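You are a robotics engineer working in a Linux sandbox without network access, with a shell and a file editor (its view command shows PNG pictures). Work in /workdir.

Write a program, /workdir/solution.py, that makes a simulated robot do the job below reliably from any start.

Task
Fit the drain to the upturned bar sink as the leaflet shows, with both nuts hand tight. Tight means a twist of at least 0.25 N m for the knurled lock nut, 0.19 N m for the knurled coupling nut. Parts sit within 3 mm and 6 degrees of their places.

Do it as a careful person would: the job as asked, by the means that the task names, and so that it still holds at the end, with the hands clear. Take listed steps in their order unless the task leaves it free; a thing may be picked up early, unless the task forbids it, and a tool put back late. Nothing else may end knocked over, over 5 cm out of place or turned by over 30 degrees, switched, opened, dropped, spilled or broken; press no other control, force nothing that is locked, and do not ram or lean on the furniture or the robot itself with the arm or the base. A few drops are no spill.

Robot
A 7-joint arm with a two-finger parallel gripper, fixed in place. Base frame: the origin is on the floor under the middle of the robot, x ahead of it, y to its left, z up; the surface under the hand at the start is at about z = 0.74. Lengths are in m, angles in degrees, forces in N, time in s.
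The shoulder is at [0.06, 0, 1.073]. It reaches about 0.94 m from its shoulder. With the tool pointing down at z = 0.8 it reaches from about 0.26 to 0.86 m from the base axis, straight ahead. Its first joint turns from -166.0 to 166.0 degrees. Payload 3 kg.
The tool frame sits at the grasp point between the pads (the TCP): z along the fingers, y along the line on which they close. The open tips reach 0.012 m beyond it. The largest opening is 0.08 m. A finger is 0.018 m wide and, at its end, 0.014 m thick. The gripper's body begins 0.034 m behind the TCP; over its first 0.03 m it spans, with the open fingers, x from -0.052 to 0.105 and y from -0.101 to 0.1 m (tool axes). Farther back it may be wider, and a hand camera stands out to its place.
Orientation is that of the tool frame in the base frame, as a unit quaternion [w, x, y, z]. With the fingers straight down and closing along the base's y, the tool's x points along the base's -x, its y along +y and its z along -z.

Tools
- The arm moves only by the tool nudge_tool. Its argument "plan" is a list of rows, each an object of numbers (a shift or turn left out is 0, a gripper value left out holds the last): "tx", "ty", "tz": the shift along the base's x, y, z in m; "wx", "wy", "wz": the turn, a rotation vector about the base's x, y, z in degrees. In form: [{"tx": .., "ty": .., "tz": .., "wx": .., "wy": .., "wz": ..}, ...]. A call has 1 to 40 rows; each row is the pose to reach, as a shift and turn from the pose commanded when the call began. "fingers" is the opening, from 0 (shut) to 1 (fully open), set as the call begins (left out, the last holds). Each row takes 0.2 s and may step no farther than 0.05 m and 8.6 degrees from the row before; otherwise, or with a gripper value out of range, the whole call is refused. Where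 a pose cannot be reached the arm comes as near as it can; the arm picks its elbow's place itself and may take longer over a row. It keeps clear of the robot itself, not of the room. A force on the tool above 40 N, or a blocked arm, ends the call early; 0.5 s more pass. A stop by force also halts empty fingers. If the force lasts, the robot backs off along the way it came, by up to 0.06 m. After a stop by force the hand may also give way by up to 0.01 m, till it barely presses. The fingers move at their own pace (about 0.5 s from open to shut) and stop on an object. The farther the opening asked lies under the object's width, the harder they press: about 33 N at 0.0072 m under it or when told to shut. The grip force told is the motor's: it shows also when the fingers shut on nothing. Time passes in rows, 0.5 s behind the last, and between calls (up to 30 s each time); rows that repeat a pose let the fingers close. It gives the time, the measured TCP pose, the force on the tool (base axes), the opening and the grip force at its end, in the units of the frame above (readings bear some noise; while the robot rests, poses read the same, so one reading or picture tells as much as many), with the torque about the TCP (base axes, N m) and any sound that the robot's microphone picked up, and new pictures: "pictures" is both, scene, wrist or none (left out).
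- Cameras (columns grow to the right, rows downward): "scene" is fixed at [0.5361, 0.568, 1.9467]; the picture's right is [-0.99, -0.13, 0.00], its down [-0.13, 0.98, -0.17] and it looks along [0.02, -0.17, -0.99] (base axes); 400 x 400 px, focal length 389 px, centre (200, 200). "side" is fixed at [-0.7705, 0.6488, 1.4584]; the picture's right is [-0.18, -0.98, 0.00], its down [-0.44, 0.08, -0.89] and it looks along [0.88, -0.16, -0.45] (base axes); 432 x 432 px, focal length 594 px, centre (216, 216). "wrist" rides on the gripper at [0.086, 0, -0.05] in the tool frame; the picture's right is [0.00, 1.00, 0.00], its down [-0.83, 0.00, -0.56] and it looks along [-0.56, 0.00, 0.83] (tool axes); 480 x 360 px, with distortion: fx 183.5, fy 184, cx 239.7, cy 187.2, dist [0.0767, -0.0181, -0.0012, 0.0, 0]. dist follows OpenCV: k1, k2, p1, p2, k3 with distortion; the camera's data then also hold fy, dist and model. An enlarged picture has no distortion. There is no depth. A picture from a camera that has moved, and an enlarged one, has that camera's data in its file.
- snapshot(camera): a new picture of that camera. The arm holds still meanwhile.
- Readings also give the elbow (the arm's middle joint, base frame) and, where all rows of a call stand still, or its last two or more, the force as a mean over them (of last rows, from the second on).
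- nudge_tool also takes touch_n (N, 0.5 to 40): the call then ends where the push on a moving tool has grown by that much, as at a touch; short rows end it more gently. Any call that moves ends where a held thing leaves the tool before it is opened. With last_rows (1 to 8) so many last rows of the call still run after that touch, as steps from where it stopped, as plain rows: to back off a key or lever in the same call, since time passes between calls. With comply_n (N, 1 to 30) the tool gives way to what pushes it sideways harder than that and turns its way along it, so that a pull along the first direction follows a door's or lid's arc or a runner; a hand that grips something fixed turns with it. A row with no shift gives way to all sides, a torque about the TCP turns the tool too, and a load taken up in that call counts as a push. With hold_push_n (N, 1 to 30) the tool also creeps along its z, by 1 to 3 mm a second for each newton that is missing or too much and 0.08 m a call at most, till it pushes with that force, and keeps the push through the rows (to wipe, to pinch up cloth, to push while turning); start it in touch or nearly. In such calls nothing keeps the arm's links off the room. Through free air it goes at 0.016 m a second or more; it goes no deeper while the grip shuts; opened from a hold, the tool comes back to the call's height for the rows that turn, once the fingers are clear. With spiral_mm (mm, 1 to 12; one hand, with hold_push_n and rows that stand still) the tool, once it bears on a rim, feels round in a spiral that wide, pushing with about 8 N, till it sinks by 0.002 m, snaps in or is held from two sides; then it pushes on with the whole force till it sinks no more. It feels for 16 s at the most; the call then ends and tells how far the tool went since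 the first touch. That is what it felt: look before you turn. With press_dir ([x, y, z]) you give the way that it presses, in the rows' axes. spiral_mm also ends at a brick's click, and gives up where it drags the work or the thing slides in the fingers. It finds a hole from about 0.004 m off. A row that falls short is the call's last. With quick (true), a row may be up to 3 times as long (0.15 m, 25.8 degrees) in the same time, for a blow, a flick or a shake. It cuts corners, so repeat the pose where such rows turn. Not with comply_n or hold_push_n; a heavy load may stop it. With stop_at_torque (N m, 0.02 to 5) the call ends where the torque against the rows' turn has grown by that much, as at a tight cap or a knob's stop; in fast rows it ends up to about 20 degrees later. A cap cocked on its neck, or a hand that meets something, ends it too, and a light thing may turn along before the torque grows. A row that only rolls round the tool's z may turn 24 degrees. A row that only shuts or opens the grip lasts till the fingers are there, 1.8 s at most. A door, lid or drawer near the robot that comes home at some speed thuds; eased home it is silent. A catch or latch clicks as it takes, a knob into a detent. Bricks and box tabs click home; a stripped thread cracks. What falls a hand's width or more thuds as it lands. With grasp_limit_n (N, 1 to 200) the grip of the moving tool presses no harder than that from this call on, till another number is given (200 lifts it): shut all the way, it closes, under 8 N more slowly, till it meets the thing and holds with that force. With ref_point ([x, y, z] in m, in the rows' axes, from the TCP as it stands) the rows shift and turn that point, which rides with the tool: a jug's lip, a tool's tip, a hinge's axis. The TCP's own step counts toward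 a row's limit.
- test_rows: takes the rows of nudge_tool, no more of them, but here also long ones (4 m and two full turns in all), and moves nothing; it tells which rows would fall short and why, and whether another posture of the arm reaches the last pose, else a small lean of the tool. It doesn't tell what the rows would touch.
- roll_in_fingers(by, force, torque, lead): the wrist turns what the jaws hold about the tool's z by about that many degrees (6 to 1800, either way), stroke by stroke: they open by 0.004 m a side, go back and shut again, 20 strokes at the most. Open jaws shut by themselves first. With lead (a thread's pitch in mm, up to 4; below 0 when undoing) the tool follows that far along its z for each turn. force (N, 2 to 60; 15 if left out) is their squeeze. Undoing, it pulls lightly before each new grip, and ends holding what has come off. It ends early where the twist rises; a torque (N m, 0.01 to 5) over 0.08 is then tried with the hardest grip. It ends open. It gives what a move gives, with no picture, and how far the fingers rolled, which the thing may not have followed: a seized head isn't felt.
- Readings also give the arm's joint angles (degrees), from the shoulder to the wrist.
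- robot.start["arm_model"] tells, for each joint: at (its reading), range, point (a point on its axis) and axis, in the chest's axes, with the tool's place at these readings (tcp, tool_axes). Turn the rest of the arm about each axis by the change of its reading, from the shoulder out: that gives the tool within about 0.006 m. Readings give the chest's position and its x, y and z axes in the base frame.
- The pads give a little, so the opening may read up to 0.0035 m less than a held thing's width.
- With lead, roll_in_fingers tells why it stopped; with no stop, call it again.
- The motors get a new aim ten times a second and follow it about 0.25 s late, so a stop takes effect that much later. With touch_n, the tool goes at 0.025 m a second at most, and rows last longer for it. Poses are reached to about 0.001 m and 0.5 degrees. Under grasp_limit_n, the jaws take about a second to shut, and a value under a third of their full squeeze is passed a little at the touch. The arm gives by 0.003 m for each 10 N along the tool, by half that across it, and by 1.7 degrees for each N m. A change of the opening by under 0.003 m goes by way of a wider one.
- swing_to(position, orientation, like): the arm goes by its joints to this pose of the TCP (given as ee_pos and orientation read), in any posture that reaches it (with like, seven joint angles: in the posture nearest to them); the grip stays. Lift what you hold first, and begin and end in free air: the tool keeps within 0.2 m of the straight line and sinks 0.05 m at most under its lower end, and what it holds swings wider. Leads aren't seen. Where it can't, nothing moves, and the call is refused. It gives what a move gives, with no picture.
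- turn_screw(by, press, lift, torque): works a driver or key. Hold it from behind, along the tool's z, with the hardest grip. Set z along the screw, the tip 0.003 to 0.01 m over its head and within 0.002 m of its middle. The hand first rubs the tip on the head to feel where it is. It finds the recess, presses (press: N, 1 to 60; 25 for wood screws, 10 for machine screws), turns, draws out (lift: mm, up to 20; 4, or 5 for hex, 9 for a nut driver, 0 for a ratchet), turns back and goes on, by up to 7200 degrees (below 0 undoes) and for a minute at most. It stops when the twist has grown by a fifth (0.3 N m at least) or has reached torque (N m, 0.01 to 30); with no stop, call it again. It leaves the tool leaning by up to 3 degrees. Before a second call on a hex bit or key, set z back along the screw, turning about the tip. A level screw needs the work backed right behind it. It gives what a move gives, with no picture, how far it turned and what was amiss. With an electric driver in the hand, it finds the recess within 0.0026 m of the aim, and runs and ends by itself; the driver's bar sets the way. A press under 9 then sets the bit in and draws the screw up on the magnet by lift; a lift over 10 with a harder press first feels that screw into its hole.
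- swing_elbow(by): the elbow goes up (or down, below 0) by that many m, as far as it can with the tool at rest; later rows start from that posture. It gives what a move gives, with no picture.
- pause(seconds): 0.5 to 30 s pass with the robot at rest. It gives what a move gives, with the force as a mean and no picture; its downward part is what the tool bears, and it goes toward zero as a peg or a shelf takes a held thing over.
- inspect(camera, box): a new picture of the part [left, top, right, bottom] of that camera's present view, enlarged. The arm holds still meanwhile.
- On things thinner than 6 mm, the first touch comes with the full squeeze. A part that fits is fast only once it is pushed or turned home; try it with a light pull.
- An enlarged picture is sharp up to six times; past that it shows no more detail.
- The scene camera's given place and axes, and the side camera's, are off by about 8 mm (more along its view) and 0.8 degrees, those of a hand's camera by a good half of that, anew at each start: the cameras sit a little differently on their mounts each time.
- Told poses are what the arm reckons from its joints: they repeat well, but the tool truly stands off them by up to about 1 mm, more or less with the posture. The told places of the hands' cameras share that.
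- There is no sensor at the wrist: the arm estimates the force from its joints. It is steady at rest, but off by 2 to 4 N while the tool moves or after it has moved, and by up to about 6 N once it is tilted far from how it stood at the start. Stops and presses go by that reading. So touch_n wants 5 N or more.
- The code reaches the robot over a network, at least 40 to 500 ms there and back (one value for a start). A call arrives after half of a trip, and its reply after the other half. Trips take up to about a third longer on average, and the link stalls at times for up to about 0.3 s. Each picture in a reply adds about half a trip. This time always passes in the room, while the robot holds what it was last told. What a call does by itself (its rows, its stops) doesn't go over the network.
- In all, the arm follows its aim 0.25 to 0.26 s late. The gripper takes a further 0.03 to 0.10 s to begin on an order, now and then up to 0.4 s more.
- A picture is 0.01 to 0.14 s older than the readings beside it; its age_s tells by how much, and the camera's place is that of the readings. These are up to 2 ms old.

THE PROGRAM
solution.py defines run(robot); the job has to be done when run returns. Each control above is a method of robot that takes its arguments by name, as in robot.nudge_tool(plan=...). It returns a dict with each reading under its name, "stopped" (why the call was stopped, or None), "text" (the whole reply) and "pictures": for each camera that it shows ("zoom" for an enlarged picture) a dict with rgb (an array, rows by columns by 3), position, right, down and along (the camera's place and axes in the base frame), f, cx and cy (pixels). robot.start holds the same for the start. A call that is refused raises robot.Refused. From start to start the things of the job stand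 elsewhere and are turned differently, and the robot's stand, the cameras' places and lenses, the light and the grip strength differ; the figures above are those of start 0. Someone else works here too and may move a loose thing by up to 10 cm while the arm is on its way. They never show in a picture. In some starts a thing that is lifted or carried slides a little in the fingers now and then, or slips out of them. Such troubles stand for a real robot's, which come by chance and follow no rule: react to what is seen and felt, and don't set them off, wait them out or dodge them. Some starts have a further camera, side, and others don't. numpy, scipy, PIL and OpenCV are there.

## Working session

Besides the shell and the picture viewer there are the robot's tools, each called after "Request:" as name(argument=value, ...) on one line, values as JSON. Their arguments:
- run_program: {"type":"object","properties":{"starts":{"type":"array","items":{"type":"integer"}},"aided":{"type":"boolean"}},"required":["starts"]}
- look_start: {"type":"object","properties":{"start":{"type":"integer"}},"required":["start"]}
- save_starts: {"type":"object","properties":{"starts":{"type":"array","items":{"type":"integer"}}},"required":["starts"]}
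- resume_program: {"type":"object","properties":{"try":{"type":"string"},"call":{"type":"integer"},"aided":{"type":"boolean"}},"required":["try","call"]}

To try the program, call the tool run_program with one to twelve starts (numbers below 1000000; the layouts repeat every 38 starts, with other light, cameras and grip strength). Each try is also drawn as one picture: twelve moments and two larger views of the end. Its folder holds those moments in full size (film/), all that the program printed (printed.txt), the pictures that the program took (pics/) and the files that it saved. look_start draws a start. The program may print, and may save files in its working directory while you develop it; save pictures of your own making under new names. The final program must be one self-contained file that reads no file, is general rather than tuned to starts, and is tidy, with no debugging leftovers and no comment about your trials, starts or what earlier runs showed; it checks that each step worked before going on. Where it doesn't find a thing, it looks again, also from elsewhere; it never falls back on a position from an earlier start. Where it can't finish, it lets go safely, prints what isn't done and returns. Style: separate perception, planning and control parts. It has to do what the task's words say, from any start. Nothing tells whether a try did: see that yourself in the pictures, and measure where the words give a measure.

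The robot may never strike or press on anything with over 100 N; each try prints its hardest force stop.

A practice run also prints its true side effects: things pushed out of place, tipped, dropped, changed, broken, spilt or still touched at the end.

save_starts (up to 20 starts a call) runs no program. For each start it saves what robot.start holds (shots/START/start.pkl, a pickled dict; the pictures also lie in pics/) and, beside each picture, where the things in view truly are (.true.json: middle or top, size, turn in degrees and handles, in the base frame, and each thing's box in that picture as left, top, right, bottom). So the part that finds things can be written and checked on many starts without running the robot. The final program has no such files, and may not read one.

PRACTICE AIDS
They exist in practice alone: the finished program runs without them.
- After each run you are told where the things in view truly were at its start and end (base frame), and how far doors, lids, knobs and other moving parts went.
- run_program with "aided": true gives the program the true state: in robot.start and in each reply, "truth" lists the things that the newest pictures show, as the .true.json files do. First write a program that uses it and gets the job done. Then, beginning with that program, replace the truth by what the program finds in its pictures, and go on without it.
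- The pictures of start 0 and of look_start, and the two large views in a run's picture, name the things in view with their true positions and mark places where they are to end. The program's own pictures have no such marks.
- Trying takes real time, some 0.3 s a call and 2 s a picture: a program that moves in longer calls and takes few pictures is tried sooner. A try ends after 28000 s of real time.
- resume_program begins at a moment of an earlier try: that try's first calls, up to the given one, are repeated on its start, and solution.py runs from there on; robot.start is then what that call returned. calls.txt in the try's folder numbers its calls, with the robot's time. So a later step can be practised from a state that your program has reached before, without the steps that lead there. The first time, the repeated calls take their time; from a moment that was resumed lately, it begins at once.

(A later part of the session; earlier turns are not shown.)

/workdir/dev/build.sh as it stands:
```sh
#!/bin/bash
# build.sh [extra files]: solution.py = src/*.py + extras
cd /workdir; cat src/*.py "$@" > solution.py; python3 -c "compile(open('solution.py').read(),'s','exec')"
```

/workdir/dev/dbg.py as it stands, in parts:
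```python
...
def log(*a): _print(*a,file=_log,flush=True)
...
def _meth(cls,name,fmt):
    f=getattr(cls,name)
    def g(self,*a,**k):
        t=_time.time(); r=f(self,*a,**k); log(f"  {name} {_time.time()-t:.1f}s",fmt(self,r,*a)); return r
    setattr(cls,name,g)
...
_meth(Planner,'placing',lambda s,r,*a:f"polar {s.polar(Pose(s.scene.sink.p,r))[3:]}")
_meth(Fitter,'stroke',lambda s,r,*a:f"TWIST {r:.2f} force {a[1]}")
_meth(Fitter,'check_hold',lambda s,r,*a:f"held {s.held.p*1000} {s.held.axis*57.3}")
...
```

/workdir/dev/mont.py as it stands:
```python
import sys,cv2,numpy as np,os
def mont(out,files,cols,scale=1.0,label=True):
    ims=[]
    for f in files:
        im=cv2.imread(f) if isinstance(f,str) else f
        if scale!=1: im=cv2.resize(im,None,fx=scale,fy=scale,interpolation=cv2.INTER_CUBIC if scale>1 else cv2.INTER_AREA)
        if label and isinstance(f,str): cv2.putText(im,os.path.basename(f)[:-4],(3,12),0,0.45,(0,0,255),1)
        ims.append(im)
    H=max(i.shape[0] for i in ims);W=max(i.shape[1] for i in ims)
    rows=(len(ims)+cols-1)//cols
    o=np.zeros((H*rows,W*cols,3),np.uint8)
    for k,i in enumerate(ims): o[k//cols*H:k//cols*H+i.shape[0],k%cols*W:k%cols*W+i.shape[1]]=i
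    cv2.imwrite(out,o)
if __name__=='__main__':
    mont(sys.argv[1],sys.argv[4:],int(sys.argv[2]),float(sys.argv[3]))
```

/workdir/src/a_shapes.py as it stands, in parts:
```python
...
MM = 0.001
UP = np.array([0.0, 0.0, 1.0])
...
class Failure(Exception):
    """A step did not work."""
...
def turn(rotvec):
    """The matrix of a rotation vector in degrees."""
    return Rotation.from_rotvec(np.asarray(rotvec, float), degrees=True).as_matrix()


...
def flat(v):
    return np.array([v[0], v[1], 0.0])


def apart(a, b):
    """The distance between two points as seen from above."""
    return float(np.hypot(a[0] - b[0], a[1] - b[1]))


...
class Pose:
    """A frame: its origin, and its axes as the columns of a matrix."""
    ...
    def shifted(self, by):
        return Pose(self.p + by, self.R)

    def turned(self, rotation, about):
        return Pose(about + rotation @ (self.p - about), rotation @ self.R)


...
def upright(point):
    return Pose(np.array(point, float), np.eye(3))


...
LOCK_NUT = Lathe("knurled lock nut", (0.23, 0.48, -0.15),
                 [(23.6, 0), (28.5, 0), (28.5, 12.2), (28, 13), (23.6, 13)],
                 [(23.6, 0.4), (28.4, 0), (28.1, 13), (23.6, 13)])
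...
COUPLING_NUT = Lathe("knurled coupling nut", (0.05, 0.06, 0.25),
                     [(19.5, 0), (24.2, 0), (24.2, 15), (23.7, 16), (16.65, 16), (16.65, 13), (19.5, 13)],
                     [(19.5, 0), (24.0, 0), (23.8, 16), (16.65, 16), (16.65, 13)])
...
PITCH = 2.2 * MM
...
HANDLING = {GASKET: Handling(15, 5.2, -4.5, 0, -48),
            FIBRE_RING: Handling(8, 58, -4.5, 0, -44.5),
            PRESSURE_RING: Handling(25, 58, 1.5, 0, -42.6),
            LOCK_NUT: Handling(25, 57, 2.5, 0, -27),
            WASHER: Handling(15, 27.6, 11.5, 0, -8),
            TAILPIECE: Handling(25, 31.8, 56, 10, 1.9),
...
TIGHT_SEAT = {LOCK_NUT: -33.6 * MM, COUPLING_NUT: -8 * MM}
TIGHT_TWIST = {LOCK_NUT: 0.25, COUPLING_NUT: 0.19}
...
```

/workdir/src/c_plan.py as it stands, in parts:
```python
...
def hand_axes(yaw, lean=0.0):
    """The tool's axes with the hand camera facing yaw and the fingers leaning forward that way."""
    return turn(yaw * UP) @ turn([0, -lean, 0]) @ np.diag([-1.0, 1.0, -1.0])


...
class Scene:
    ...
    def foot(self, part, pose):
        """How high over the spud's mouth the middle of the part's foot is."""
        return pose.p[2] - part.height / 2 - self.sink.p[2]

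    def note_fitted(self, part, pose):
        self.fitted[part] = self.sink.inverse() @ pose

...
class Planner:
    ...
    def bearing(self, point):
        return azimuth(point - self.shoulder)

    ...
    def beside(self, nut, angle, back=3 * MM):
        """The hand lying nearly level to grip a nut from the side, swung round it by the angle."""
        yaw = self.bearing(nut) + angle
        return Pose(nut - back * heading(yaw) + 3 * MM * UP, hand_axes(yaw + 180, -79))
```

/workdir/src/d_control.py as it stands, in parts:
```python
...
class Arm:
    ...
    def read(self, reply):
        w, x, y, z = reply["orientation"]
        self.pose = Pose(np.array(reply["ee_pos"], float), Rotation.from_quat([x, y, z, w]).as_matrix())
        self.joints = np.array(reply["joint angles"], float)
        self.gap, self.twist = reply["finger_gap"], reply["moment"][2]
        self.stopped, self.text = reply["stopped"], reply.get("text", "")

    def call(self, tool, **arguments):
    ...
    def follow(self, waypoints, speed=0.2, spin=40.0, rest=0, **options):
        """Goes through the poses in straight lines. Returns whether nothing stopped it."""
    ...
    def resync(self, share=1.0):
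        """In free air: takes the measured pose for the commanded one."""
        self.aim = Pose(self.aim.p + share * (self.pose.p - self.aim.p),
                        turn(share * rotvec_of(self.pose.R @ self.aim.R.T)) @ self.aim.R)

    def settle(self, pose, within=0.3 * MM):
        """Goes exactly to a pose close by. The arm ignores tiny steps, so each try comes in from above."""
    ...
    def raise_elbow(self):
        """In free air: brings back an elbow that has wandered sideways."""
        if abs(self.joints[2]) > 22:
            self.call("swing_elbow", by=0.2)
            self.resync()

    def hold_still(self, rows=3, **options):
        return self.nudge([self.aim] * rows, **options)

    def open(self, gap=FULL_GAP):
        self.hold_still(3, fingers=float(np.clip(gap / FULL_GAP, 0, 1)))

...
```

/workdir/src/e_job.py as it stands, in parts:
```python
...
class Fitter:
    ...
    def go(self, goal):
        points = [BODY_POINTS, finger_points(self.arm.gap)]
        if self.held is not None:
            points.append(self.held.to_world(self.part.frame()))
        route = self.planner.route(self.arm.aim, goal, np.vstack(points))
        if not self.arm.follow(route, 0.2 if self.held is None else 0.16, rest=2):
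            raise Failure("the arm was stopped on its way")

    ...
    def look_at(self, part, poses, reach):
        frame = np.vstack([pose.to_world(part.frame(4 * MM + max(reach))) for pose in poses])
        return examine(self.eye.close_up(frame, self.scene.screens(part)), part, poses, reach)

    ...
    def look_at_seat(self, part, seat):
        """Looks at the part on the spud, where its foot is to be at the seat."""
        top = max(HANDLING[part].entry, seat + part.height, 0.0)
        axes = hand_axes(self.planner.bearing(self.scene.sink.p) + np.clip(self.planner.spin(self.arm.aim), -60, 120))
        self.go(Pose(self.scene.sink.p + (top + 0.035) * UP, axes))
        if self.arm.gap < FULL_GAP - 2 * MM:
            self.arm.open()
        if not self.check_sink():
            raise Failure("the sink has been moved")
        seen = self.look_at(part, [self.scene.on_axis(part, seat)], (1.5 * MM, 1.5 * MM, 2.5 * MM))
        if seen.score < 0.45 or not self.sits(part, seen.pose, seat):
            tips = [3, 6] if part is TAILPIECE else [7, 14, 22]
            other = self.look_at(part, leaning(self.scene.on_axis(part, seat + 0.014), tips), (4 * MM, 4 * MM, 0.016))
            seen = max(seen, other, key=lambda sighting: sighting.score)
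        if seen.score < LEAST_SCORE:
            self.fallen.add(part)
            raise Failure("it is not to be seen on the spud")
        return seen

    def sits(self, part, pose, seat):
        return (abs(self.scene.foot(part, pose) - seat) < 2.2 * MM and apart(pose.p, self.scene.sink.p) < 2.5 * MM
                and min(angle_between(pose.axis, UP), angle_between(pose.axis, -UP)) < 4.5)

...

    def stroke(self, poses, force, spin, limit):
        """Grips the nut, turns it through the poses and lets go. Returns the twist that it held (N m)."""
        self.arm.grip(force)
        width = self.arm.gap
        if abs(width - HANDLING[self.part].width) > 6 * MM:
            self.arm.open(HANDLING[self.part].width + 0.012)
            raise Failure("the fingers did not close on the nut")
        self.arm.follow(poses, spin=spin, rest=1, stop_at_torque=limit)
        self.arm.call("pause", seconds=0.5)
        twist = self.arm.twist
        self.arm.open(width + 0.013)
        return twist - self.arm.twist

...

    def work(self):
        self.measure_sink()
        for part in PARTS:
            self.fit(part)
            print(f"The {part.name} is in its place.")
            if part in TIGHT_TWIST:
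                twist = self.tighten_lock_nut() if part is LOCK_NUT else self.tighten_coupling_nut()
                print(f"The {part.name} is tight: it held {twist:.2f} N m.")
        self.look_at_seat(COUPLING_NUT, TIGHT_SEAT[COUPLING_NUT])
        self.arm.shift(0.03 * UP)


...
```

Request:
resume_program(try="runs/020_start0", call=423, aided=true)

```text
start 0: the program ran to its end; ended at 1344 s after 551 calls; force stops 0; side effects: none; picture: runs/021_start0/film.png
truly, at the start (base frame, m): rubber gasket middle [0.237, 0.619, 0.759], turned -45.0 degrees; fibre friction ring middle [0.173, 0.711, 0.758], turned -45.0 degrees; pressure ring middle [0.354, 0.645, 0.753], turned -140.0 degrees; flanged washer middle [0.612, 0.3, 0.758], turned -147.0 degrees; chrome tailpiece middle [0.523, 0.303, 0.794], turned -41.0 degrees; knurled lock nut middle [0.317, 0.772, 0.755], turned -99.0 degrees; knurled coupling nut middle [0.768, 0.354, 0.757], turned -105.0 degrees; bar sink middle [0.463, 0.491, 0.828], turned -45.0 degrees
truly, at the end (base frame, m): rubber gasket middle [0.459, 0.481, 0.861], turned -73.0 degrees; fibre friction ring middle [0.46, 0.48, 0.863], turned -64.0 degrees; pressure ring middle [0.46, 0.48, 0.869], turned -39.0 degrees; flanged washer middle [0.46, 0.481, 0.908], turned -126.0 degrees; chrome tailpiece middle [0.461, 0.481, 0.954], turned -40.0 degrees; knurled lock nut middle [0.46, 0.48, 0.88], turned -136.0 degrees; knurled coupling nut middle [0.46, 0.48, 0.907], turned 96.0 degrees; bar sink middle [0.46, 0.48, 0.828], turned -48.0 degrees; drain job board middle [0.455, 0.483, 0.749], turned -45.0 degrees; leg job board middle [0.495, 0.587, 0.496], turned -45.0 degrees
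02 open -0.08 (165.0, -47.0, [0.461, 0.48])
force 5 6.2 start (165.0, -47.0, [0.461, 0.48])
   -80 0.01±0.01 g46.6   -85 -0.10±0.01 g47.4   -90 -0.12±0.01 g47.7   -95 -0.10±0.00 g47.7
   end -0.10±0.01 open -0.21 (154.0, -47.0, [0.461, 0.48])
force 5 6.6 start (154.0, -47.0, [0.461, 0.48])
   -80 0.15±0.01 g46.6   -85 0.22±0.01 g46.7   -90 0.04±0.02 g47.5   -95 -0.04±0.00 g47.7
   end -0.05±0.01 open -0.16 (151.0, -47.0, [0.461, 0.479])
force 10 10.0 start (151.0, -47.0, [0.461, 0.479])
   -30 0.44±0.04 g47.0   -35 0.33±0.03 g47.7   -40 0.10±0.03 g47.7   -45 0.12±0.06 g47.5   -50 0.20±0.01 g46.9   -55 0.26±0.00 g46.2   -60 0.18±0.06 g47.0   -65 0.03±0.01 g47.7
   end -0.00±0.02 open -0.03 (148.0, -47.0, [0.461, 0.479])
force 10 9.9 start (148.0, -47.0, [0.461, 0.479])
   -30 0.48±0.06 g46.6   -35 0.46±0.07 g47.0   -40 0.27±0.04 g47.7   -45 0.26±0.03 g47.7   -50 0.41±0.02 g47.5   -55 0.33±0.02 g46.9   -60 0.41±0.07 g46.2   -65 0.26±0.03 g47.0
   end 0.20±0.05 open 0.01 (143.0, -47.0, [0.461, 0.479])
force 18 16.1 start (143.0, -47.0, [0.461, 0.479])
   -30 0.53±0.12 g46.2   -35 0.43±0.12 g46.9   -40 0.36±0.07 g47.4   -45 0.30±0.10 g47.5   -50 0.29±0.02 g47.4   -55 0.19±0.01 g46.7   -60 0.41±0.13 g46.2   -65 0.34±0.19 g46.9
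   end 0.24±0.07 open 0.14 (143.0, -47.0, [0.46, 0.48])
force 18 16.6 start (143.0, -47.0, [0.46, 0.48])
   -30 0.40±0.10 g46.2   -35 0.39±0.10 g46.9   -40 0.32±0.01 g47.4   -45 0.41±0.06 g47.5   -50 0.25±0.04 g47.4   -55 0.26±0.01 g46.7   -60 0.40±0.13 g46.2   -65 0.47±0.13 g46.9
   end 0.31±0.06 open 0.09 (143.0, -47.0, [0.46, 0.48])
force 33 32.8 start (143.0, -47.0, [0.46, 0.48])
   -30 0.38±0.13 g46.1   -35 0.73±0.18 g46.6   -40 0.42±0.05 g47.0   -45 0.50±0.12 g47.0   -50 0.58±0.01 g47.0   -55 0.29±0.00 g46.6   -60 0.12±0.10 g46.1   -65 0.51±0.19 g46.6
   end 0.36±0.03 open 0.01 (144.0, -48.0, [0.46, 0.48])
force 33 32.6 start (144.0, -48.0, [0.46, 0.48])
   -30 0.39±0.20 g46.1   -35 0.57±0.20 g46.6   -40 0.26±0.06 g47.0   -45 0.48±0.13 g47.2   -50 0.64±0.09 g47.0   -55 0.31±0.04 g46.6   -60 0.30±0.22 g46.1   -65 0.36±0.23 g46.6
   end 0.01±0.05 open -0.18 (144.0, -48.0, [0.46, 0.48])
force 60 32.7 start (144.0, -48.0, [0.46, 0.48])
   -30 0.66±0.23 g46.1   -35 0.85±0.17 g46.6   -40 0.69±0.12 g47.0   -45 0.46±0.08 g47.2   -50 0.47±0.16 g47.0   -55 0.12±0.03 g46.4   -60 0.29±0.30 g46.1   -65 0.62±0.16 g46.6
   end 0.40±0.07 open 0.07 (144.0, -48.0, [0.46, 0.48])
```

```bash
cd /workdir && head -8 runs/021_start0/printed.txt | cut -c1-200
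```

```text
force 5 3.7 start (-73.0, -47.0, [0.461, 0.481])
   -80 -0.13±0.01 g47.0   -85 0.04±0.01 g47.0   -90 -0.03±0.01 g46.9   -95 -0.21±0.01 g46.9
   end -0.24±0.01 open -0.28 (224.0, -47.0, [0.461, 0.481])
force 5 3.5 start (224.0, -47.0, [0.461, 0.481])
   -80 0.23±0.02 g47.5   -85 0.24±0.02 g47.5   -90 0.20±0.02 g47.4   -95 0.11±0.01 g46.7
   end 0.06±0.02 open -0.08 (165.0, -47.0, [0.461, 0.48])
force 5 6.2 start (165.0, -47.0, [0.461, 0.48])
   -80 0.01±0.01 g46.6   -85 -0.10±0.01 g47.4   -90 -0.12±0.01 g47.7   -95 -0.10±0.00 g47.7
```

```bash
cd /workdir && python3 - <<'E'
p='src/e_job.py'; s=open(p).read()
a=s.index('    def stroke('); b=s.index('    def work(')
s=s[:a]+'''    def grip_nut(self, force):
        self.arm.grip(force)
        if abs(self.arm.gap - HANDLING[self.part].width) > 6 * MM:
            self.arm.open(HANDLING[self.part].width + 0.012)
            raise Failure("the fingers did not close on the nut")

    def try_twist(self, hand_at):
        """Three short, firm strokes over one flute of the knurl. Returns the most twist that the nut held.

        The arm's reading has a bias, so the twist is what the reading drops by as the fingers let go.
        """
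        twists = []
        for angle in (10, 20, 30):
            self.grip_nut(33)
            self.arm.follow([hand_at(angle - 5), hand_at(angle)], spin=10)
            held = self.arm.mean_twist(5)
            self.arm.open(HANDLING[self.part].width + 0.012)
            twists.append(held - self.arm.mean_twist(2))
        return max(twists)

    def is_tight(self, twists):
        """Whether the nut has twice held more than the twist asked for."""
        return sum(twist > (1.2 if len(twists) < 5 else 1.0) * TIGHT_TWIST[self.part] for twist in twists) >= 2

    def tighten_lock_nut(self):
        part, twists, at_stop = LOCK_NUT, [], False
        nut = self.scene.sink @ self.scene.fitted[part]
        for _ in range(14):
            grip = Pose(flat(self.scene.sink.p) + (nut.p[2] + 7.5 * MM) * UP, hand_axes(self.planner.bearing(nut.p) + 60))
            self.go(grip.shifted(0.03 * UP))
            self.arm.open(0.07)
            self.arm.settle(grip, 0.5 * MM)
            if at_stop:
                twists.append(self.try_twist(lambda angle: grip.turned(turn(-angle * UP), grip.p)))
            else:
                self.arm.call("roll_in_fingers", by=600, force=15, torque=0.4, lead=PITCH / MM)
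                self.arm.resync()
                at_stop = "twist" in self.arm.text
            nut = self.look_at_seat(part, max(self.scene.foot(part, nut) - 3 * MM, TIGHT_SEAT[part])).pose
            self.scene.note_fitted(part, nut)
            at_stop = at_stop and self.sits(part, nut, TIGHT_SEAT[part]) and max(twists[-1:], default=1) > 0.12
            if at_stop and self.is_tight(twists):
                return max(twists)
        raise Failure("the lock nut does not get tight")

    def tighten_coupling_nut(self):
        """The tailpiece is in the way from above, so the hand works the nut from the side like a ratchet."""
        part, planner, twists = COUPLING_NUT, self.planner, []
        first, angle = -25, -60
        nut = (self.scene.sink @ self.scene.fitted[part]).p

        def hand_at(turned):
            return planner.beside(nut - PITCH * turned / 360 * UP, first - turned)

        def swing_back():
            self.arm.follow([planner.beside(nut, a) for a in np.linspace(angle, first, 10)], rest=2)

        self.go(planner.beside(nut, angle, 0.07))
        self.arm.open(0.06)
        if not self.arm.follow([planner.beside(nut, angle)], 0.025, touch_n=10):
            raise Failure("the fingers met something beside the nut")
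        for count in range(32):
            swing_back()
            seen = self.look_at(part, [upright(nut)], (5 * MM, 5 * MM, 2.5 * MM))
            if seen.fit < 0.25:
                raise Failure("the nut is not to be seen between the fingers")
            nut = nut + (seen.pose.p - nut) * (1.0 if apart(seen.pose.p, nut) > 2 * MM else 0.6 * UP)
            self.arm.settle(hand_at(0), 0.6 * MM)
            self.grip_nut(15)
            self.arm.follow([hand_at(a) for a in range(5, 71, 5)], spin=30)
            self.arm.open(0.06)
            nut, angle = nut - PITCH * 70 / 360 * UP, first - 70
            if count > 18 or self.scene.foot(part, upright(nut)) < TIGHT_SEAT[part] + 0.5 * MM:
                swing_back()
                twists.append(self.try_twist(hand_at))
                angle = first - 30
                if self.is_tight(twists):
                    self.arm.follow([planner.beside(nut, angle, 0.07)], 0.05)
                    self.scene.note_fitted(part, seen.pose)
                    return max(twists)
        raise Failure("the coupling nut does not get tight")

'''+s[b:]
s=s.replace('''        self.go(Pose(self.scene.sink.p + (top + 0.035) * UP, axes))
''','''        self.go(Pose(self.scene.sink.p + (top + 0.035) * UP, axes))
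        self.arm.raise_elbow()
''')
open(p,'w').write(s)
p='src/d_control.py'; s=open(p).read()
s=s.replace('''    def open(self, gap''','''    def mean_twist(self, count):
        """The torque about the upright, as the mean of that many readings at rest."""
        readings = []
        for _ in range(count):
            self.hold_still(1)
            readings.append(self.twist)
        return float(np.mean(readings))

    def open(self, gap''')
open(p,'w').write(s)
p='dev/dbg.py'; s=open(p).read()
s=s.replace('''_meth(Fitter,'stroke',lambda s,r,*a:f"TWIST {r:.2f} force {a[1]}")''','''_meth(Fitter,'try_twist',lambda s,r,*a:f"TWIST {r:.2f} yaw {[_T[n]['yaw'] for n in (s.part.name,'bar sink') if n in _T]}")''')
open(p,'w').write(s)
E
dev/build.sh dev/dbg.py
```

```text
(no output)
```

Request:
run_program(starts=[1,4,5,6,7,8,9,10,11,13,17,32], aided=true)

```text
start 1: the program ran to its end; ended at 193 s after 97 calls; force stops 0; side effects: none; picture: runs/022_start1/film.png
truly, at the start (base frame, m): rubber gasket middle [0.237, 0.689, 0.759], turned -45.0 degrees; fibre friction ring middle [0.173, 0.781, 0.758], turned -45.0 degrees; pressure ring middle [0.429, 0.803, 0.753], turned 38.0 degrees; flanged washer middle [0.585, 0.426, 0.758], turned 103.0 degrees; chrome tailpiece middle [0.531, 0.37, 0.794], turned -149.0 degrees; knurled lock nut middle [0.086, 0.805, 0.755], turned 41.0 degrees; knurled coupling nut middle [0.672, 0.361, 0.757], turned -164.0 degrees; bar sink middle [0.463, 0.562, 0.828], turned -45.0 degrees
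truly, at the end (base frame, m): rubber gasket middle [0.463, 0.562, 0.861], turned -68.0 degrees; fibre friction ring middle [0.464, 0.562, 0.863], turned -58.0 degrees; pressure ring middle [0.429, 0.803, 0.753], turned 38.0 degrees; flanged washer middle [0.585, 0.426, 0.758], turned 103.0 degrees; chrome tailpiece middle [0.531, 0.37, 0.794], turned -149.0 degrees; knurled lock nut middle [0.086, 0.805, 0.755], turned 41.0 degrees; knurled coupling nut middle [0.672, 0.361, 0.757], turned -164.0 degrees; bar sink middle [0.463, 0.562, 0.828], turned -45.0 degrees; drain job board middle [0.456, 0.555, 0.749], turned -45.0 degrees
[77] The rubber gasket is in its place.
[116] The fibre friction ring is in its place.
[119] The pressure ring: no way to take the pressure ring.
[129] The pressure ring: no way to take the pressure ring.
[138] The pressure ring: no way to take the pressure ring.
[146] The pressure ring: no way to take the pressure ring.
[156] The pressure ring: no way to take the pressure ring.
[164] The pressure ring: no way to take the pressure ring.
[173] The pressure ring: no way to take the pressure ring.
[182] The pressure ring: no way to take the pressure ring.
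[189] Not finished: the pressure ring could not be fitted.

start 4: the program ran to its end; ended at 963 s after 471 calls; force stops 0; side effects: none; picture: runs/022_start4/film.png
truly, at the start (base frame, m): rubber gasket middle [0.237, 0.548, 0.759], turned -45.0 degrees; fibre friction ring middle [0.173, 0.64, 0.758], turned -45.0 degrees; pressure ring middle [0.237, 0.739, 0.753], turned -37.0 degrees; flanged washer middle [0.716, 0.189, 0.758], turned -96.0 degrees; chrome tailpiece middle [0.671, 0.317, 0.794], turned 90.0 degrees; knurled lock nut middle [0.181, 0.492, 0.755], turned -130.0 degrees; knurled coupling nut middle [0.68, 0.126, 0.757], turned -16.0 degrees; bar sink middle [0.463, 0.421, 0.828], turned -45.0 degrees
truly, at the end (base frame, m): rubber gasket middle [0.46, 0.42, 0.861], turned -75.0 degrees; fibre friction ring middle [0.46, 0.419, 0.863], turned -68.0 degrees; pressure ring middle [0.46, 0.419, 0.869], turned -57.0 degrees; flanged washer middle [0.46, 0.419, 0.908], turned -69.0 degrees; chrome tailpiece middle [0.46, 0.419, 0.954], turned 107.0 degrees; knurled lock nut middle [0.46, 0.419, 0.88], turned -179.0 degrees; knurled coupling nut middle [0.46, 0.419, 0.907], turned -163.0 degrees; bar sink middle [0.46, 0.419, 0.828], turned -47.0 degrees; drain job board middle [0.456, 0.413, 0.749], turned -45.0 degrees; drain leaflet middle [0.834, 0.476, 0.873], turned -52.0 degrees
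[111] The rubber gasket is in its place.
[156] The fibre friction ring is in its place.
[200] The pressure ring is in its place.
[205] The knurled lock nut: no way to take the knurled lock nut.
[251] The knurled lock nut is in its place.
[453] The knurled lock nut is tight: it held 0.50 N m.
[494] The flanged washer is in its place.
[538] The chrome tailpiece is in its place.
[583] The knurled coupling nut is in its place.
[955] The knurled coupling nut is tight: it held 0.53 N m.

start 5: the program ran to its end; ended at 296 s after 139 calls; force stops 0; side effects: none; picture: runs/022_start5/film.png
truly, at the start (base frame, m): rubber gasket middle [0.202, 0.654, 0.759], turned -45.0 degrees; fibre friction ring middle [0.138, 0.746, 0.758], turned -45.0 degrees; pressure ring middle [0.244, 0.726, 0.753], turned 140.0 degrees; flanged washer middle [0.494, 0.248, 0.758], turned -80.0 degrees; chrome tailpiece middle [0.69, 0.362, 0.794], turned 24.0 degrees; knurled lock nut middle [0.376, 0.813, 0.754], turned 19.0 degrees; knurled coupling nut middle [0.552, 0.363, 0.757], turned 1.0 degrees; bar sink middle [0.428, 0.527, 0.828], turned -45.0 degrees
truly, at the end (base frame, m): rubber gasket middle [0.428, 0.527, 0.861], turned -70.0 degrees; fibre friction ring middle [0.427, 0.525, 0.863], turned -63.0 degrees; pressure ring middle [0.429, 0.527, 0.869], turned 117.0 degrees; flanged washer middle [0.494, 0.248, 0.758], turned -80.0 degrees; chrome tailpiece middle [0.69, 0.362, 0.794], turned 24.0 degrees; knurled lock nut middle [0.376, 0.813, 0.754], turned 19.0 degrees; knurled coupling nut middle [0.552, 0.363, 0.757], turned 0.0 degrees; bar sink middle [0.428, 0.527, 0.828], turned -45.0 degrees; drain job board middle [0.421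, 0.52, 0.749], turned -45.0 degrees; manifold job board middle [0.46, 0.622, 0.604], turned -45.0 degrees; crew t-shirt middle [0.08, 1.024, 0.786], its own corners (two of the hem, then the upper outer ends) [[0.172, 1.12, 0.746], [0.086, 1.007, 0.745], [0.076, 1.164, 0.748], [0.176, 1.041, 0.745]], the middle of its top edge [-0.036, 0.953, 0.752], 14% lying open
[102] The rubber gasket is in its place.
[147] The fibre friction ring is in its place.
[157] The pressure ring: it is not where it seemed to be.
[208] The pressure ring is in its place.
[212] The knurled lock nut: no way to take the knurled lock nut.
[223] The knurled lock nut: no way to take the knurled lock nut.
[233] The knurled lock nut: no way to take the knurled lock nut.
[243] The knurled lock nut: no way to take the knurled lock nut.
[253] The knurled lock nut: no way to take the knurled lock nut.
[263] The knurled lock nut: no way to take the knurled lock nut.
[273] The knurled lock nut: no way to take the knurled lock nut.
[284] The knurled lock nut: no way to take the knurled lock nut.
[292] Not finished: the knurled lock nut could not be fitted.

start 6: the program ran to its end; ended at 653 s after 222 calls; force stops 0; side effects: none; picture: runs/022_start6/film.png
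truly, at the start (base frame, m): rubber gasket middle [0.272, 0.513, 0.759], turned -45.0 degrees; fibre friction ring middle [0.209, 0.605, 0.758], turned -45.0 degrees; pressure ring middle [0.355, 0.728, 0.753], turned 35.0 degrees; flanged washer middle [0.665, 0.088, 0.758], turned -95.0 degrees; chrome tailpiece middle [0.684, 0.272, 0.794], turned 114.0 degrees; knurled lock nut middle [0.414, 0.605, 0.755], turned -99.0 degrees; knurled coupling nut middle [0.74, 0.208, 0.757], turned -61.0 degrees; bar sink middle [0.499, 0.385, 0.828], turned -45.0 degrees
truly, at the end (base frame, m): rubber gasket middle [0.5, 0.384, 0.876], turned -75.0 degrees; fibre friction ring middle [0.209, 0.605, 0.758], turned -45.0 degrees; pressure ring middle [0.355, 0.728, 0.753], turned 35.0 degrees; flanged washer middle [0.665, 0.088, 0.758], turned -95.0 degrees; chrome tailpiece middle [0.684, 0.272, 0.794], turned 114.0 degrees; knurled lock nut middle [0.414, 0.605, 0.755], turned -99.0 degrees; knurled coupling nut middle [0.74, 0.208, 0.757], turned -61.0 degrees; crew t-shirt middle [0.151, 0.882, 0.786], its own corners (two of the hem, then the upper outer ends) [[0.243, 0.979, 0.746], [0.156, 0.866, 0.745], [0.146, 1.022, 0.748], [0.247, 0.9, 0.745]], the middle of its top edge [0.035, 0.811, 0.752], 14% lying open; washing tray middle [0.237, 0.993, 0.765], turned -45.0 degrees; bar sink middle [0.498, 0.385, 0.828], turned -45.0 degrees; crew t-shirt middle [0.323, 1.105, 0.786], its own corners (two of the hem, then the upper outer ends) [[0.231, 1.008, 0.746], [0.317, 1.121, 0.745], [0.327, 0.965, 0.748], [0.227, 1.087, 0.745]], the middle of its top edge [0.439, 1.176, 0.752], 14% lying open
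[78] The rubber gasket: it slipped out of the fingers.
[217] The rubber gasket: it does not sit in its place.
[314] The rubber gasket: it is not to be seen.
[377] The rubber gasket: it is not to be seen.
[443] The rubber gasket: it is not to be seen.
[511] The rubber gasket: it is not to be seen.
[575] The rubber gasket: it is not to be seen.
[641] The rubber gasket: it is not to be seen.
[648] Not finished: the rubber gasket could not be fitted.

start 7: the program ran to its end; ended at 271 s after 131 calls; force stops 0; side effects: none; picture: runs/022_start7/film.png
truly, at the start (base frame, m): rubber gasket middle [0.131, 0.583, 0.759], turned -45.0 degrees; fibre friction ring middle [0.067, 0.675, 0.758], turned -45.0 degrees; pressure ring middle [0.146, 0.812, 0.753], turned 92.0 degrees; flanged washer middle [0.634, 0.159, 0.758], turned 95.0 degrees; chrome tailpiece middle [0.619, 0.413, 0.794], turned 33.0 degrees; knurled lock nut middle [0.257, 0.778, 0.755], turned 138.0 degrees; knurled coupling nut middle [0.491, 0.136, 0.757], turned 162.0 degrees; bar sink middle [0.357, 0.456, 0.828], turned -45.0 degrees; drain job board middle [0.35, 0.449, 0.749], turned -45.0 degrees
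truly, at the end (base frame, m): rubber gasket middle [0.355, 0.456, 0.876], turned -66.0 degrees; fibre friction ring middle [0.067, 0.675, 0.758], turned -45.0 degrees; pressure ring middle [0.146, 0.812, 0.753], turned 92.0 degrees; flanged washer middle [0.634, 0.159, 0.758], turned 95.0 degrees; chrome tailpiece middle [0.619, 0.413, 0.794], turned 33.0 degrees; knurled lock nut middle [0.257, 0.778, 0.755], turned 137.0 degrees; knurled coupling nut middle [0.491, 0.136, 0.757], turned 162.0 degrees; bar sink middle [0.357, 0.456, 0.828], turned -45.0 degrees; drain job board middle [0.35, 0.449, 0.749], turned -45.0 degrees
[165] The rubber gasket: it does not sit in its place.
[208] The rubber gasket: no way to take the rubber gasket.
[218] The rubber gasket: no way to take the rubber gasket.
[227] The rubber gasket: no way to take the rubber gasket.
[235] The rubber gasket: no way to take the rubber gasket.
[244] The rubber gasket: no way to take the rubber gasket.
[252] The rubber gasket: no way to take the rubber gasket.
[261] The rubber gasket: no way to take the rubber gasket.
[267] Not finished: the rubber gasket could not be fitted.

start 8: the program ran to its end; ended at 241 s after 119 calls; force stops 0; side effects: none; picture: runs/022_start8/film.png
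truly, at the start (base frame, m): rubber gasket middle [0.131, 0.513, 0.759], turned -45.0 degrees; fibre friction ring middle [0.067, 0.605, 0.758], turned -45.0 degrees; pressure ring middle [0.183, 0.709, 0.753], turned -39.0 degrees; flanged washer middle [0.447, 0.202, 0.758], turned 111.0 degrees; chrome tailpiece middle [0.641, 0.3, 0.794], turned 169.0 degrees; knurled lock nut middle [0.309, 0.654, 0.755], turned -6.0 degrees; knurled coupling nut middle [0.499, 0.253, 0.757], turned 26.0 degrees; bar sink middle [0.357, 0.385, 0.828], turned -45.0 degrees; drain job board middle [0.35, 0.378, 0.749], turned -45.0 degrees
truly, at the end (base frame, m): rubber gasket middle [0.355, 0.385, 0.876], turned -69.0 degrees; fibre friction ring middle [0.067, 0.605, 0.758], turned -45.0 degrees; pressure ring middle [0.183, 0.709, 0.753], turned -39.0 degrees; flanged washer middle [0.447, 0.202, 0.758], turned 111.0 degrees; chrome tailpiece middle [0.641, 0.3, 0.794], turned 169.0 degrees; knurled lock nut middle [0.309, 0.654, 0.755], turned -6.0 degrees; knurled coupling nut middle [0.499, 0.253, 0.757], turned 26.0 degrees; bar sink middle [0.357, 0.385, 0.828], turned -45.0 degrees; drain job board middle [0.35, 0.378, 0.749], turned -45.0 degrees
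[147] The rubber gasket: it does not sit in its place.
[183] The rubber gasket: no way to take the rubber gasket.
[191] The rubber gasket: no way to take the rubber gasket.
[199] The rubber gasket: no way to take the rubber gasket.
[206] The rubber gasket: no way to take the rubber gasket.
[214] The rubber gasket: no way to take the rubber gasket.
[223] The rubber gasket: no way to take the rubber gasket.
[231] The rubber gasket: no way to take the rubber gasket.
[237] Not finished: the rubber gasket could not be fitted.

start 9: the program ran to its end; ended at 1337 s after 642 calls; force stops 0; side effects: none; picture: runs/022_start9/film.png
truly, at the start (base frame, m): rubber gasket middle [0.166, 0.619, 0.759], turned -45.0 degrees; fibre friction ring middle [0.103, 0.711, 0.758], turned -45.0 degrees; pressure ring middle [0.25, 0.85, 0.753], turned 148.0 degrees; flanged washer middle [0.639, 0.233, 0.758], turned -6.0 degrees; chrome tailpiece middle [0.456, 0.291, 0.794], turned 38.0 degrees; knurled lock nut middle [0.144, 0.784, 0.755], turned -173.0 degrees; knurled coupling nut middle [0.654, 0.433, 0.757], turned -46.0 degrees; bar sink middle [0.392, 0.491, 0.828], turned -45.0 degrees; drain job board middle [0.385, 0.484, 0.749], turned -45.0 degrees
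truly, at the end (base frame, m): rubber gasket middle [0.388, 0.49, 0.861], turned -76.0 degrees; fibre friction ring middle [0.389, 0.489, 0.863], turned -52.0 degrees; pressure ring middle [0.389, 0.489, 0.869], turned -15.0 degrees; flanged washer middle [0.389, 0.489, 0.908], turned 29.0 degrees; chrome tailpiece middle [0.389, 0.489, 0.954], turned 42.0 degrees; knurled lock nut middle [0.389, 0.489, 0.88], turned 138.0 degrees; knurled coupling nut middle [0.389, 0.489, 0.907], turned 150.0 degrees; bar sink middle [0.389, 0.489, 0.828], turned -48.0 degrees; drain job board middle [0.385, 0.484, 0.749], turned -45.0 degrees
[88] The rubber gasket is in its place.
[132] The fibre friction ring is in its place.
[192] The pressure ring is in its place.
[237] The knurled lock nut is in its place.
[654] The knurled lock nut is tight: it held 0.35 N m.
[685] The flanged washer: it slipped out of the fingers.
[751] The flanged washer: it could not be lined up with the spud.
[832] The flanged washer is in its place.
[872] The chrome tailpiece is in its place.
[944] The knurled coupling nut is in its place.
[1327] The knurled coupling nut is tight: it held 0.37 N m.

start 10: the program ran to its end; ended at 926 s after 542 calls; force stops 0; side effects: none; picture: runs/022_start10/film.png
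truly, at the start (base frame, m): rubber gasket middle [0.131, 0.513, 0.759], turned -45.0 degrees; fibre friction ring middle [0.067, 0.605, 0.758], turned -45.0 degrees; pressure ring middle [0.255, 0.719, 0.752], turned -50.0 degrees; flanged washer middle [0.527, 0.059, 0.758], turned 151.0 degrees; chrome tailpiece middle [0.547, 0.19, 0.794], turned 144.0 degrees; knurled lock nut middle [0.139, 0.658, 0.755], turned -19.0 degrees; knurled coupling nut middle [0.381, 0.136, 0.757], turned -100.0 degrees; bar sink middle [0.357, 0.385, 0.828], turned -45.0 degrees; drain job board middle [0.35, 0.378, 0.749], turned -45.0 degrees
truly, at the end (base frame, m): rubber gasket middle [0.352, 0.383, 0.861], turned -81.0 degrees; fibre friction ring middle [0.352, 0.383, 0.863], turned -59.0 degrees; pressure ring middle [0.352, 0.382, 0.869], turned -81.0 degrees; flanged washer middle [0.352, 0.383, 0.908], turned -166.0 degrees; chrome tailpiece middle [0.352, 0.382, 0.954], turned 174.0 degrees; knurled lock nut middle [0.352, 0.382, 0.88], turned -55.0 degrees; knurled coupling nut middle [0.352, 0.382, 0.907], turned 105.0 degrees; bar sink middle [0.352, 0.382, 0.828], turned -49.0 degrees; drain job board middle [0.35, 0.378, 0.749], turned -45.0 degrees
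[88] The rubber gasket is in its place.
[128] The fibre friction ring is in its place.
[168] The pressure ring is in its place.
[206] The knurled lock nut is in its place.
[472] The knurled lock nut is tight: it held 0.42 N m.
[508] The flanged washer is in its place.
[543] The chrome tailpiece is in its place.
[582] The knurled coupling nut is in its place.
[918] The knurled coupling nut is tight: it held 0.64 N m.

start 11: the program ran to its end; ended at 1060 s after 576 calls; force stops 0; side effects: none; picture: runs/022_start11/film.png
truly, at the start (base frame, m): rubber gasket middle [0.06, 0.583, 0.759], turned -45.0 degrees; fibre friction ring middle [-0.004, 0.675, 0.758], turned -45.0 degrees; pressure ring middle [0.187, 0.776, 0.753], turned 38.0 degrees; flanged washer middle [0.42, 0.348, 0.758], turned 135.0 degrees; chrome tailpiece middle [0.482, 0.262, 0.794], turned -54.0 degrees; knurled lock nut middle [0.113, 0.7, 0.755], turned -113.0 degrees; knurled coupling nut middle [0.556, 0.203, 0.757], turned 73.0 degrees; bar sink middle [0.286, 0.456, 0.828], turned -45.0 degrees
truly, at the end (base frame, m): rubber gasket middle [0.284, 0.455, 0.861], turned -78.0 degrees; fibre friction ring middle [0.284, 0.455, 0.863], turned -56.0 degrees; pressure ring middle [0.285, 0.455, 0.869], turned 11.0 degrees; flanged washer middle [0.285, 0.455, 0.908], turned 60.0 degrees; chrome tailpiece middle [0.285, 0.455, 0.954], turned -26.0 degrees; knurled lock nut middle [0.284, 0.455, 0.88], turned -159.0 degrees; knurled coupling nut middle [0.284, 0.455, 0.907], turned -74.0 degrees; bar sink middle [0.284, 0.455, 0.828], turned -51.0 degrees; drain job board middle [0.279, 0.449, 0.749], turned -45.0 degrees
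[91] The rubber gasket is in its place.
[133] The fibre friction ring is in its place.
[173] The pressure ring is in its place.
[210] The knurled lock nut is in its place.
[535] The knurled lock nut is tight: it held 0.49 N m.
[552] The flanged washer: the fingers met something on the way down.
[601] The flanged washer is in its place.
[636] The chrome tailpiece is in its place.
[697] The knurled coupling nut is in its place.
[1052] The knurled coupling nut is tight: it held 0.45 N m.

start 13: the program ran to its end; ended at 709 s after 319 calls; force stops 0; side effects: none; picture: runs/022_start13/film.png
truly, at the start (base frame, m): rubber gasket middle [0.131, 0.513, 0.759], turned -45.0 degrees; fibre friction ring middle [0.067, 0.605, 0.758], turned -45.0 degrees; pressure ring middle [0.021, 0.505, 0.753], turned -31.0 degrees; flanged washer middle [0.65, 0.204, 0.758], turned 169.0 degrees; chrome tailpiece middle [0.584, 0.109, 0.794], turned -12.0 degrees; knurled lock nut middle [0.338, 0.638, 0.754], turned 15.0 degrees; knurled coupling nut middle [0.402, 0.167, 0.757], turned 74.0 degrees; bar sink middle [0.357, 0.385, 0.828], turned -45.0 degrees
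truly, at the end (base frame, m): rubber gasket middle [0.355, 0.385, 0.861], turned -78.0 degrees; fibre friction ring middle [0.355, 0.384, 0.863], turned -56.0 degrees; pressure ring middle [0.355, 0.384, 0.869], turned -81.0 degrees; flanged washer middle [0.355, 0.384, 0.908], turned -143.0 degrees; chrome tailpiece middle [0.572, 0.039, 0.766], turned -14.0 degrees; knurled lock nut middle [0.355, 0.384, 0.88], turned -1.0 degrees; knurled coupling nut middle [0.402, 0.167, 0.757], turned 74.0 degrees
[96] The rubber gasket is in its place.
[137] The fibre friction ring is in its place.
[176] The pressure ring is in its place.
[191] The knurled lock nut: the fingers met something on the way down.
[232] The knurled lock nut is in its place.
[471] The knurled lock nut is tight: it held 0.54 N m.
[523] The flanged washer is in its place.
[549] The chrome tailpiece: it slipped out of the fingers.
[616] The chrome tailpiece: it could not be lined up with the spud.
[672] The chrome tailpiece: no place to look from.
[687] The chrome tailpiece: no place to look from.
[691] The chrome tailpiece: no place to look from.
[694] The chrome tailpiece: no place to look from.
[698] The chrome tailpiece: no place to look from.
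[702] The chrome tailpiece: no place to look from.
[705] Not finished: the chrome tailpiece could not be fitted.

start 17: the program ran to its end; ended at 1136 s after 623 calls; force stops 0; side effects: none; picture: runs/022_start17/film.png
truly, at the start (base frame, m): rubber gasket middle [0.237, 0.619, 0.759], turned -45.0 degrees; fibre friction ring middle [0.173, 0.711, 0.758], turned -45.0 degrees; pressure ring middle [0.272, 0.689, 0.753], turned -137.0 degrees; flanged washer middle [0.779, 0.267, 0.758], turned -119.0 degrees; chrome tailpiece middle [0.717, 0.39, 0.794], turned 160.0 degrees; knurled lock nut middle [0.283, 0.803, 0.755], turned -66.0 degrees; knurled coupling nut middle [0.759, 0.166, 0.757], turned 146.0 degrees; bar sink middle [0.463, 0.491, 0.828], turned -45.0 degrees
truly, at the end (base frame, m): rubber gasket middle [0.461, 0.491, 0.861], turned -73.0 degrees; fibre friction ring middle [0.46, 0.491, 0.863], turned -65.0 degrees; pressure ring middle [0.461, 0.491, 0.869], turned -165.0 degrees; flanged washer middle [0.46, 0.49, 0.908], turned -90.0 degrees; chrome tailpiece middle [0.461, 0.49, 0.954], turned 179.0 degrees; knurled lock nut middle [0.46, 0.491, 0.88], turned -109.0 degrees; knurled coupling nut middle [0.46, 0.491, 0.907], turned 2.0 degrees; bar sink middle [0.46, 0.491, 0.828], turned -47.0 degrees; drain job board middle [0.456, 0.484, 0.749], turned -45.0 degrees
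[105] The rubber gasket is in its place.
[150] The fibre friction ring is in its place.
[191] The pressure ring is in its place.
[235] The knurled lock nut is in its place.
[634] The knurled lock nut is tight: it held 0.33 N m.
[686] The flanged washer is in its place.
[726] The chrome tailpiece is in its place.
[773] The knurled coupling nut is in its place.
[1128] The knurled coupling nut is tight: it held 0.37 N m.

start 32: the program ran to its end; ended at 531 s after 266 calls; force stops 0; side effects: none; picture: runs/022_start32/film.png
truly, at the start (base frame, m): rubber gasket middle [0.202, 0.583, 0.759], turned -45.0 degrees; fibre friction ring middle [0.138, 0.675, 0.758], turned -45.0 degrees; pressure ring middle [0.365, 0.748, 0.753], turned 71.0 degrees; flanged washer middle [0.622, 0.13, 0.758], turned 172.0 degrees; chrome tailpiece middle [0.745, 0.194, 0.794], turned -76.0 degrees; knurled lock nut middle [0.057, 0.634, 0.755], turned -159.0 degrees; knurled coupling nut middle [0.494, 0.16, 0.757], turned 2.0 degrees; bar sink middle [0.428, 0.456, 0.828], turned -45.0 degrees; drain job board middle [0.421, 0.449, 0.749], turned -45.0 degrees
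truly, at the end (base frame, m): rubber gasket middle [0.428, 0.455, 0.861], turned -74.0 degrees; fibre friction ring middle [0.427, 0.455, 0.863], turned -66.0 degrees; pressure ring middle [0.427, 0.455, 0.869], turned -86.0 degrees; flanged washer middle [0.428, 0.455, 0.908], turned -154.0 degrees; chrome tailpiece middle [0.745, 0.194, 0.794], turned -76.0 degrees; knurled lock nut middle [0.427, 0.455, 0.88], turned 158.0 degrees; knurled coupling nut middle [0.494, 0.16, 0.757], turned 2.0 degrees
[88] The rubber gasket is in its place.
[127] The fibre friction ring is in its place.
[176] The pressure ring is in its place.
[215] The knurled lock nut is in its place.
[405] The knurled lock nut is tight: it held 0.50 N m.
[415] The flanged washer: it is not where it seemed to be.
[460] The flanged washer is in its place.
[500] The chrome tailpiece: it is not to be seen.
[504] The chrome tailpiece: no place to look from.
[508] The chrome tailpiece: no place to look from.
[511] The chrome tailpiece: no place to look from.
[515] The chrome tailpiece: no place to look from.
[518] The chrome tailpiece: no place to look from.
[522] The chrome tailpiece: no place to look from.
[525] The chrome tailpiece: no place to look from.
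[528] Not finished: the chrome tailpiece could not be fitted.
```

```bash
cd /workdir && cat > dev/lg.sh <<'E'
#!/bin/bash
# lg.sh run start from to : log lines between robot times
awk -v a=$3 -v b=$4 'match($0,/^   \[[0-9]+\]/){t=substr($0,5,RLENGTH-5)+0} t>=a && t<=b' /workdir/runs/$1_start$2/log.txt | sed -e "s/nudge //; s/; the commanded.*//; s/the force on the tool changed by as much as was asked/TOUCH/; s/'//g; s/grasp_limit_n/N/; s/ j3 -\?[0-9]* *$//" | cut -c1-${5:-170}
E
chmod +x dev/lg.sh; dev/lg.sh 022 8 58 112 | grep -v check_sink
```

```text
   [59] n3 {fingers: 0.14} p[155.3 523.8 795.1] F[1.  0.9 0.7] Mz0.12 g11.5/0.1
   [63] n14 {touch_n: 6} p[155.5 523.7 769.1] F[-0.2  1.1  0.9] Mz0.04 g11.5/0.1 j3 3 stopped in row 13: TOUCH
   [65] n8 {fingers: 0.0, N: 15.0} p[155.4 523.6 769.2] F[ 0.4  0.9 -0.3] Mz0.03 g5.3/15.6
   [67] n6 {touch_n: 15} p[155.3 523.2 794.9] F[ 0.4  1.6 -1.5] Mz0.0 g5.3/16.0
  placing 2.2s polar [28.5 -0.  -0.2]
   [73] n19  p[383.9 381.  930.2] F[0.9 1.8 0.5] Mz0.09 g5.3/15.7
  #7 check_hold 0.3s scale 5.6: rubber gasket fit 0.59 col 1.00 p[357.6 385.7 920.3] tilt 0.2 err[-0.4  1.7  0.3] ttilt 0
  check_hold 1.6s held [-0.4 26.7  9.9] [  0.2   0.1 -57.3]
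   [75] n3  p[383.3 381.2 925.2] F[ 0.8 -0.1  0.6] Mz0.15 g5.3/15.7
   [76] n3  p[384.6 381.5 925.4] F[0.4 0.4 0.4] Mz0.13 g5.3/16.0
   [78] n3  p[383.6 380.9 926.3] F[0.5 1.  0.2] Mz0.1 g5.3/16.4
   [79] n3 {touch_n: 6} p[383.3 381.  921.3] F[ 1.1  0.7 -0.3] Mz0.13 g5.3/16.5
  lower 5.4s True foot 1.5
   [81] n3 {fingers: 0.191} p[383.3 381.1 921.4] F[ 0.9  0.7 -0.3] Mz0.12 g15.3/0.1
   [82] n3  p[383.5 381.2 936.3] F[ 0.5  0.3 -1. ] Mz0.04 g15.3/0.1
   [84] n3  p[357.7 386.5 943. ] F[ 0.3  0.7 -0.8] Mz0.15 g15.3/0.0
   [86] n3 {fingers: 1.0} p[357.7 386.4 942.9] F[ 0.3  0.6 -0.7] Mz0.15 g79.8/0.0
  #10 look_at_seat 0.1s scale 5.5: rubber gasket fit 0.40 col 1.00 p[356.8 389.  865.1] tilt 4.9 err[  1.8   4.  -10.9] ttilt 25
  #11 look_at_seat 0.5s scale 3.5: rubber gasket fit 0.63 col 1.00 p[356. 386. 875.] tilt 23.8 err[ 1.  1. -1.] ttilt 25
   [89] n5  p[358.  386.4 927.5] F[ 1.4  1.  -0.1] Mz0.17 g79.8/0.1
   [92] n3 {fingers: 0.625} p[358.  386.5 927.7] F[ 1.3  0.9 -0.6] Mz0.19 g49.6/0.1
   [93] n3  p[358.  386.5 927.8] F[0.8 0.7 0.3] Mz0.18 g49.6/0.1
   [95] n3  p[357.4 386.  927.5] F[1.5 0.9 0.1] Mz0.15 g49.6/0.1
   [98] n14 {touch_n: 10} p[357.6 386.3 879.2] F[-0.4  1.4  5.6] Mz0.2 g49.7/0.0
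   [100] n5  p[357.2 385.9 943.2] F[ 0.3  0.5 -0.7] Mz0.09 g49.6/0.0
   [102] n3 {fingers: 1.0} p[357.1 385.9 943.1] F[ 0.3  0.1 -0.4] Mz0.12 g79.6/0.1
  #13 look_at_seat 0.2s scale 5.5: rubber gasket fit 0.30 col 0.75 p[356.6 388.  861.9] tilt 0.6 err[  1.6   3.  -14.1] ttilt 26
  #14 look_at_seat 0.6s scale 3.4: rubber gasket fit 0.66 col 1.00 p[355.  386.8 874.6] tilt 25.6 err[-0.   1.8 -1.4] ttilt 26
   [105] n3  p[357.  385.8 927.9] F[0.9 1.2 0.3] Mz0.15 g79.6/0.1
   [108] n3 {fingers: 0.625} p[357.  385.8 927.9] F[1.1 1.3 0.8] Mz0.16 g50.0/0.1
   [110] n3  p[356.9 385.7 928. ] F[1.2 1.8 0.4] Mz0.1 g50.0/0.2
   [111] n3  p[357.8 386.3 928.1] F[ 0.9  1.1 -0.9] Mz0.13 g50.0/0.1
```

```bash
cd /workdir && ls runs/022_start8/d0*.jpg | sed -n '6,18p' | xargs -n1 basename | tr '\n' ' '; python3 dev/mont.py /tmp/a.png 3 0.9 $(ls runs/022_start8/d0*look_at_seat.jpg | head -3)
```

```text
d006_approach.jpg d007_check_hold.jpg d008_check_sink.jpg d009_check_sink.jpg d010_look_at_seat.jpg d011_look_at_seat.jpg d012_check_sink.jpg d013_look_at_seat.jpg d014_look_at_seat.jpg d015_check_sink.jpg d016_look_at_seat.jpg d017_look_at_seat.jpg d018_check_sink.jpg 
```

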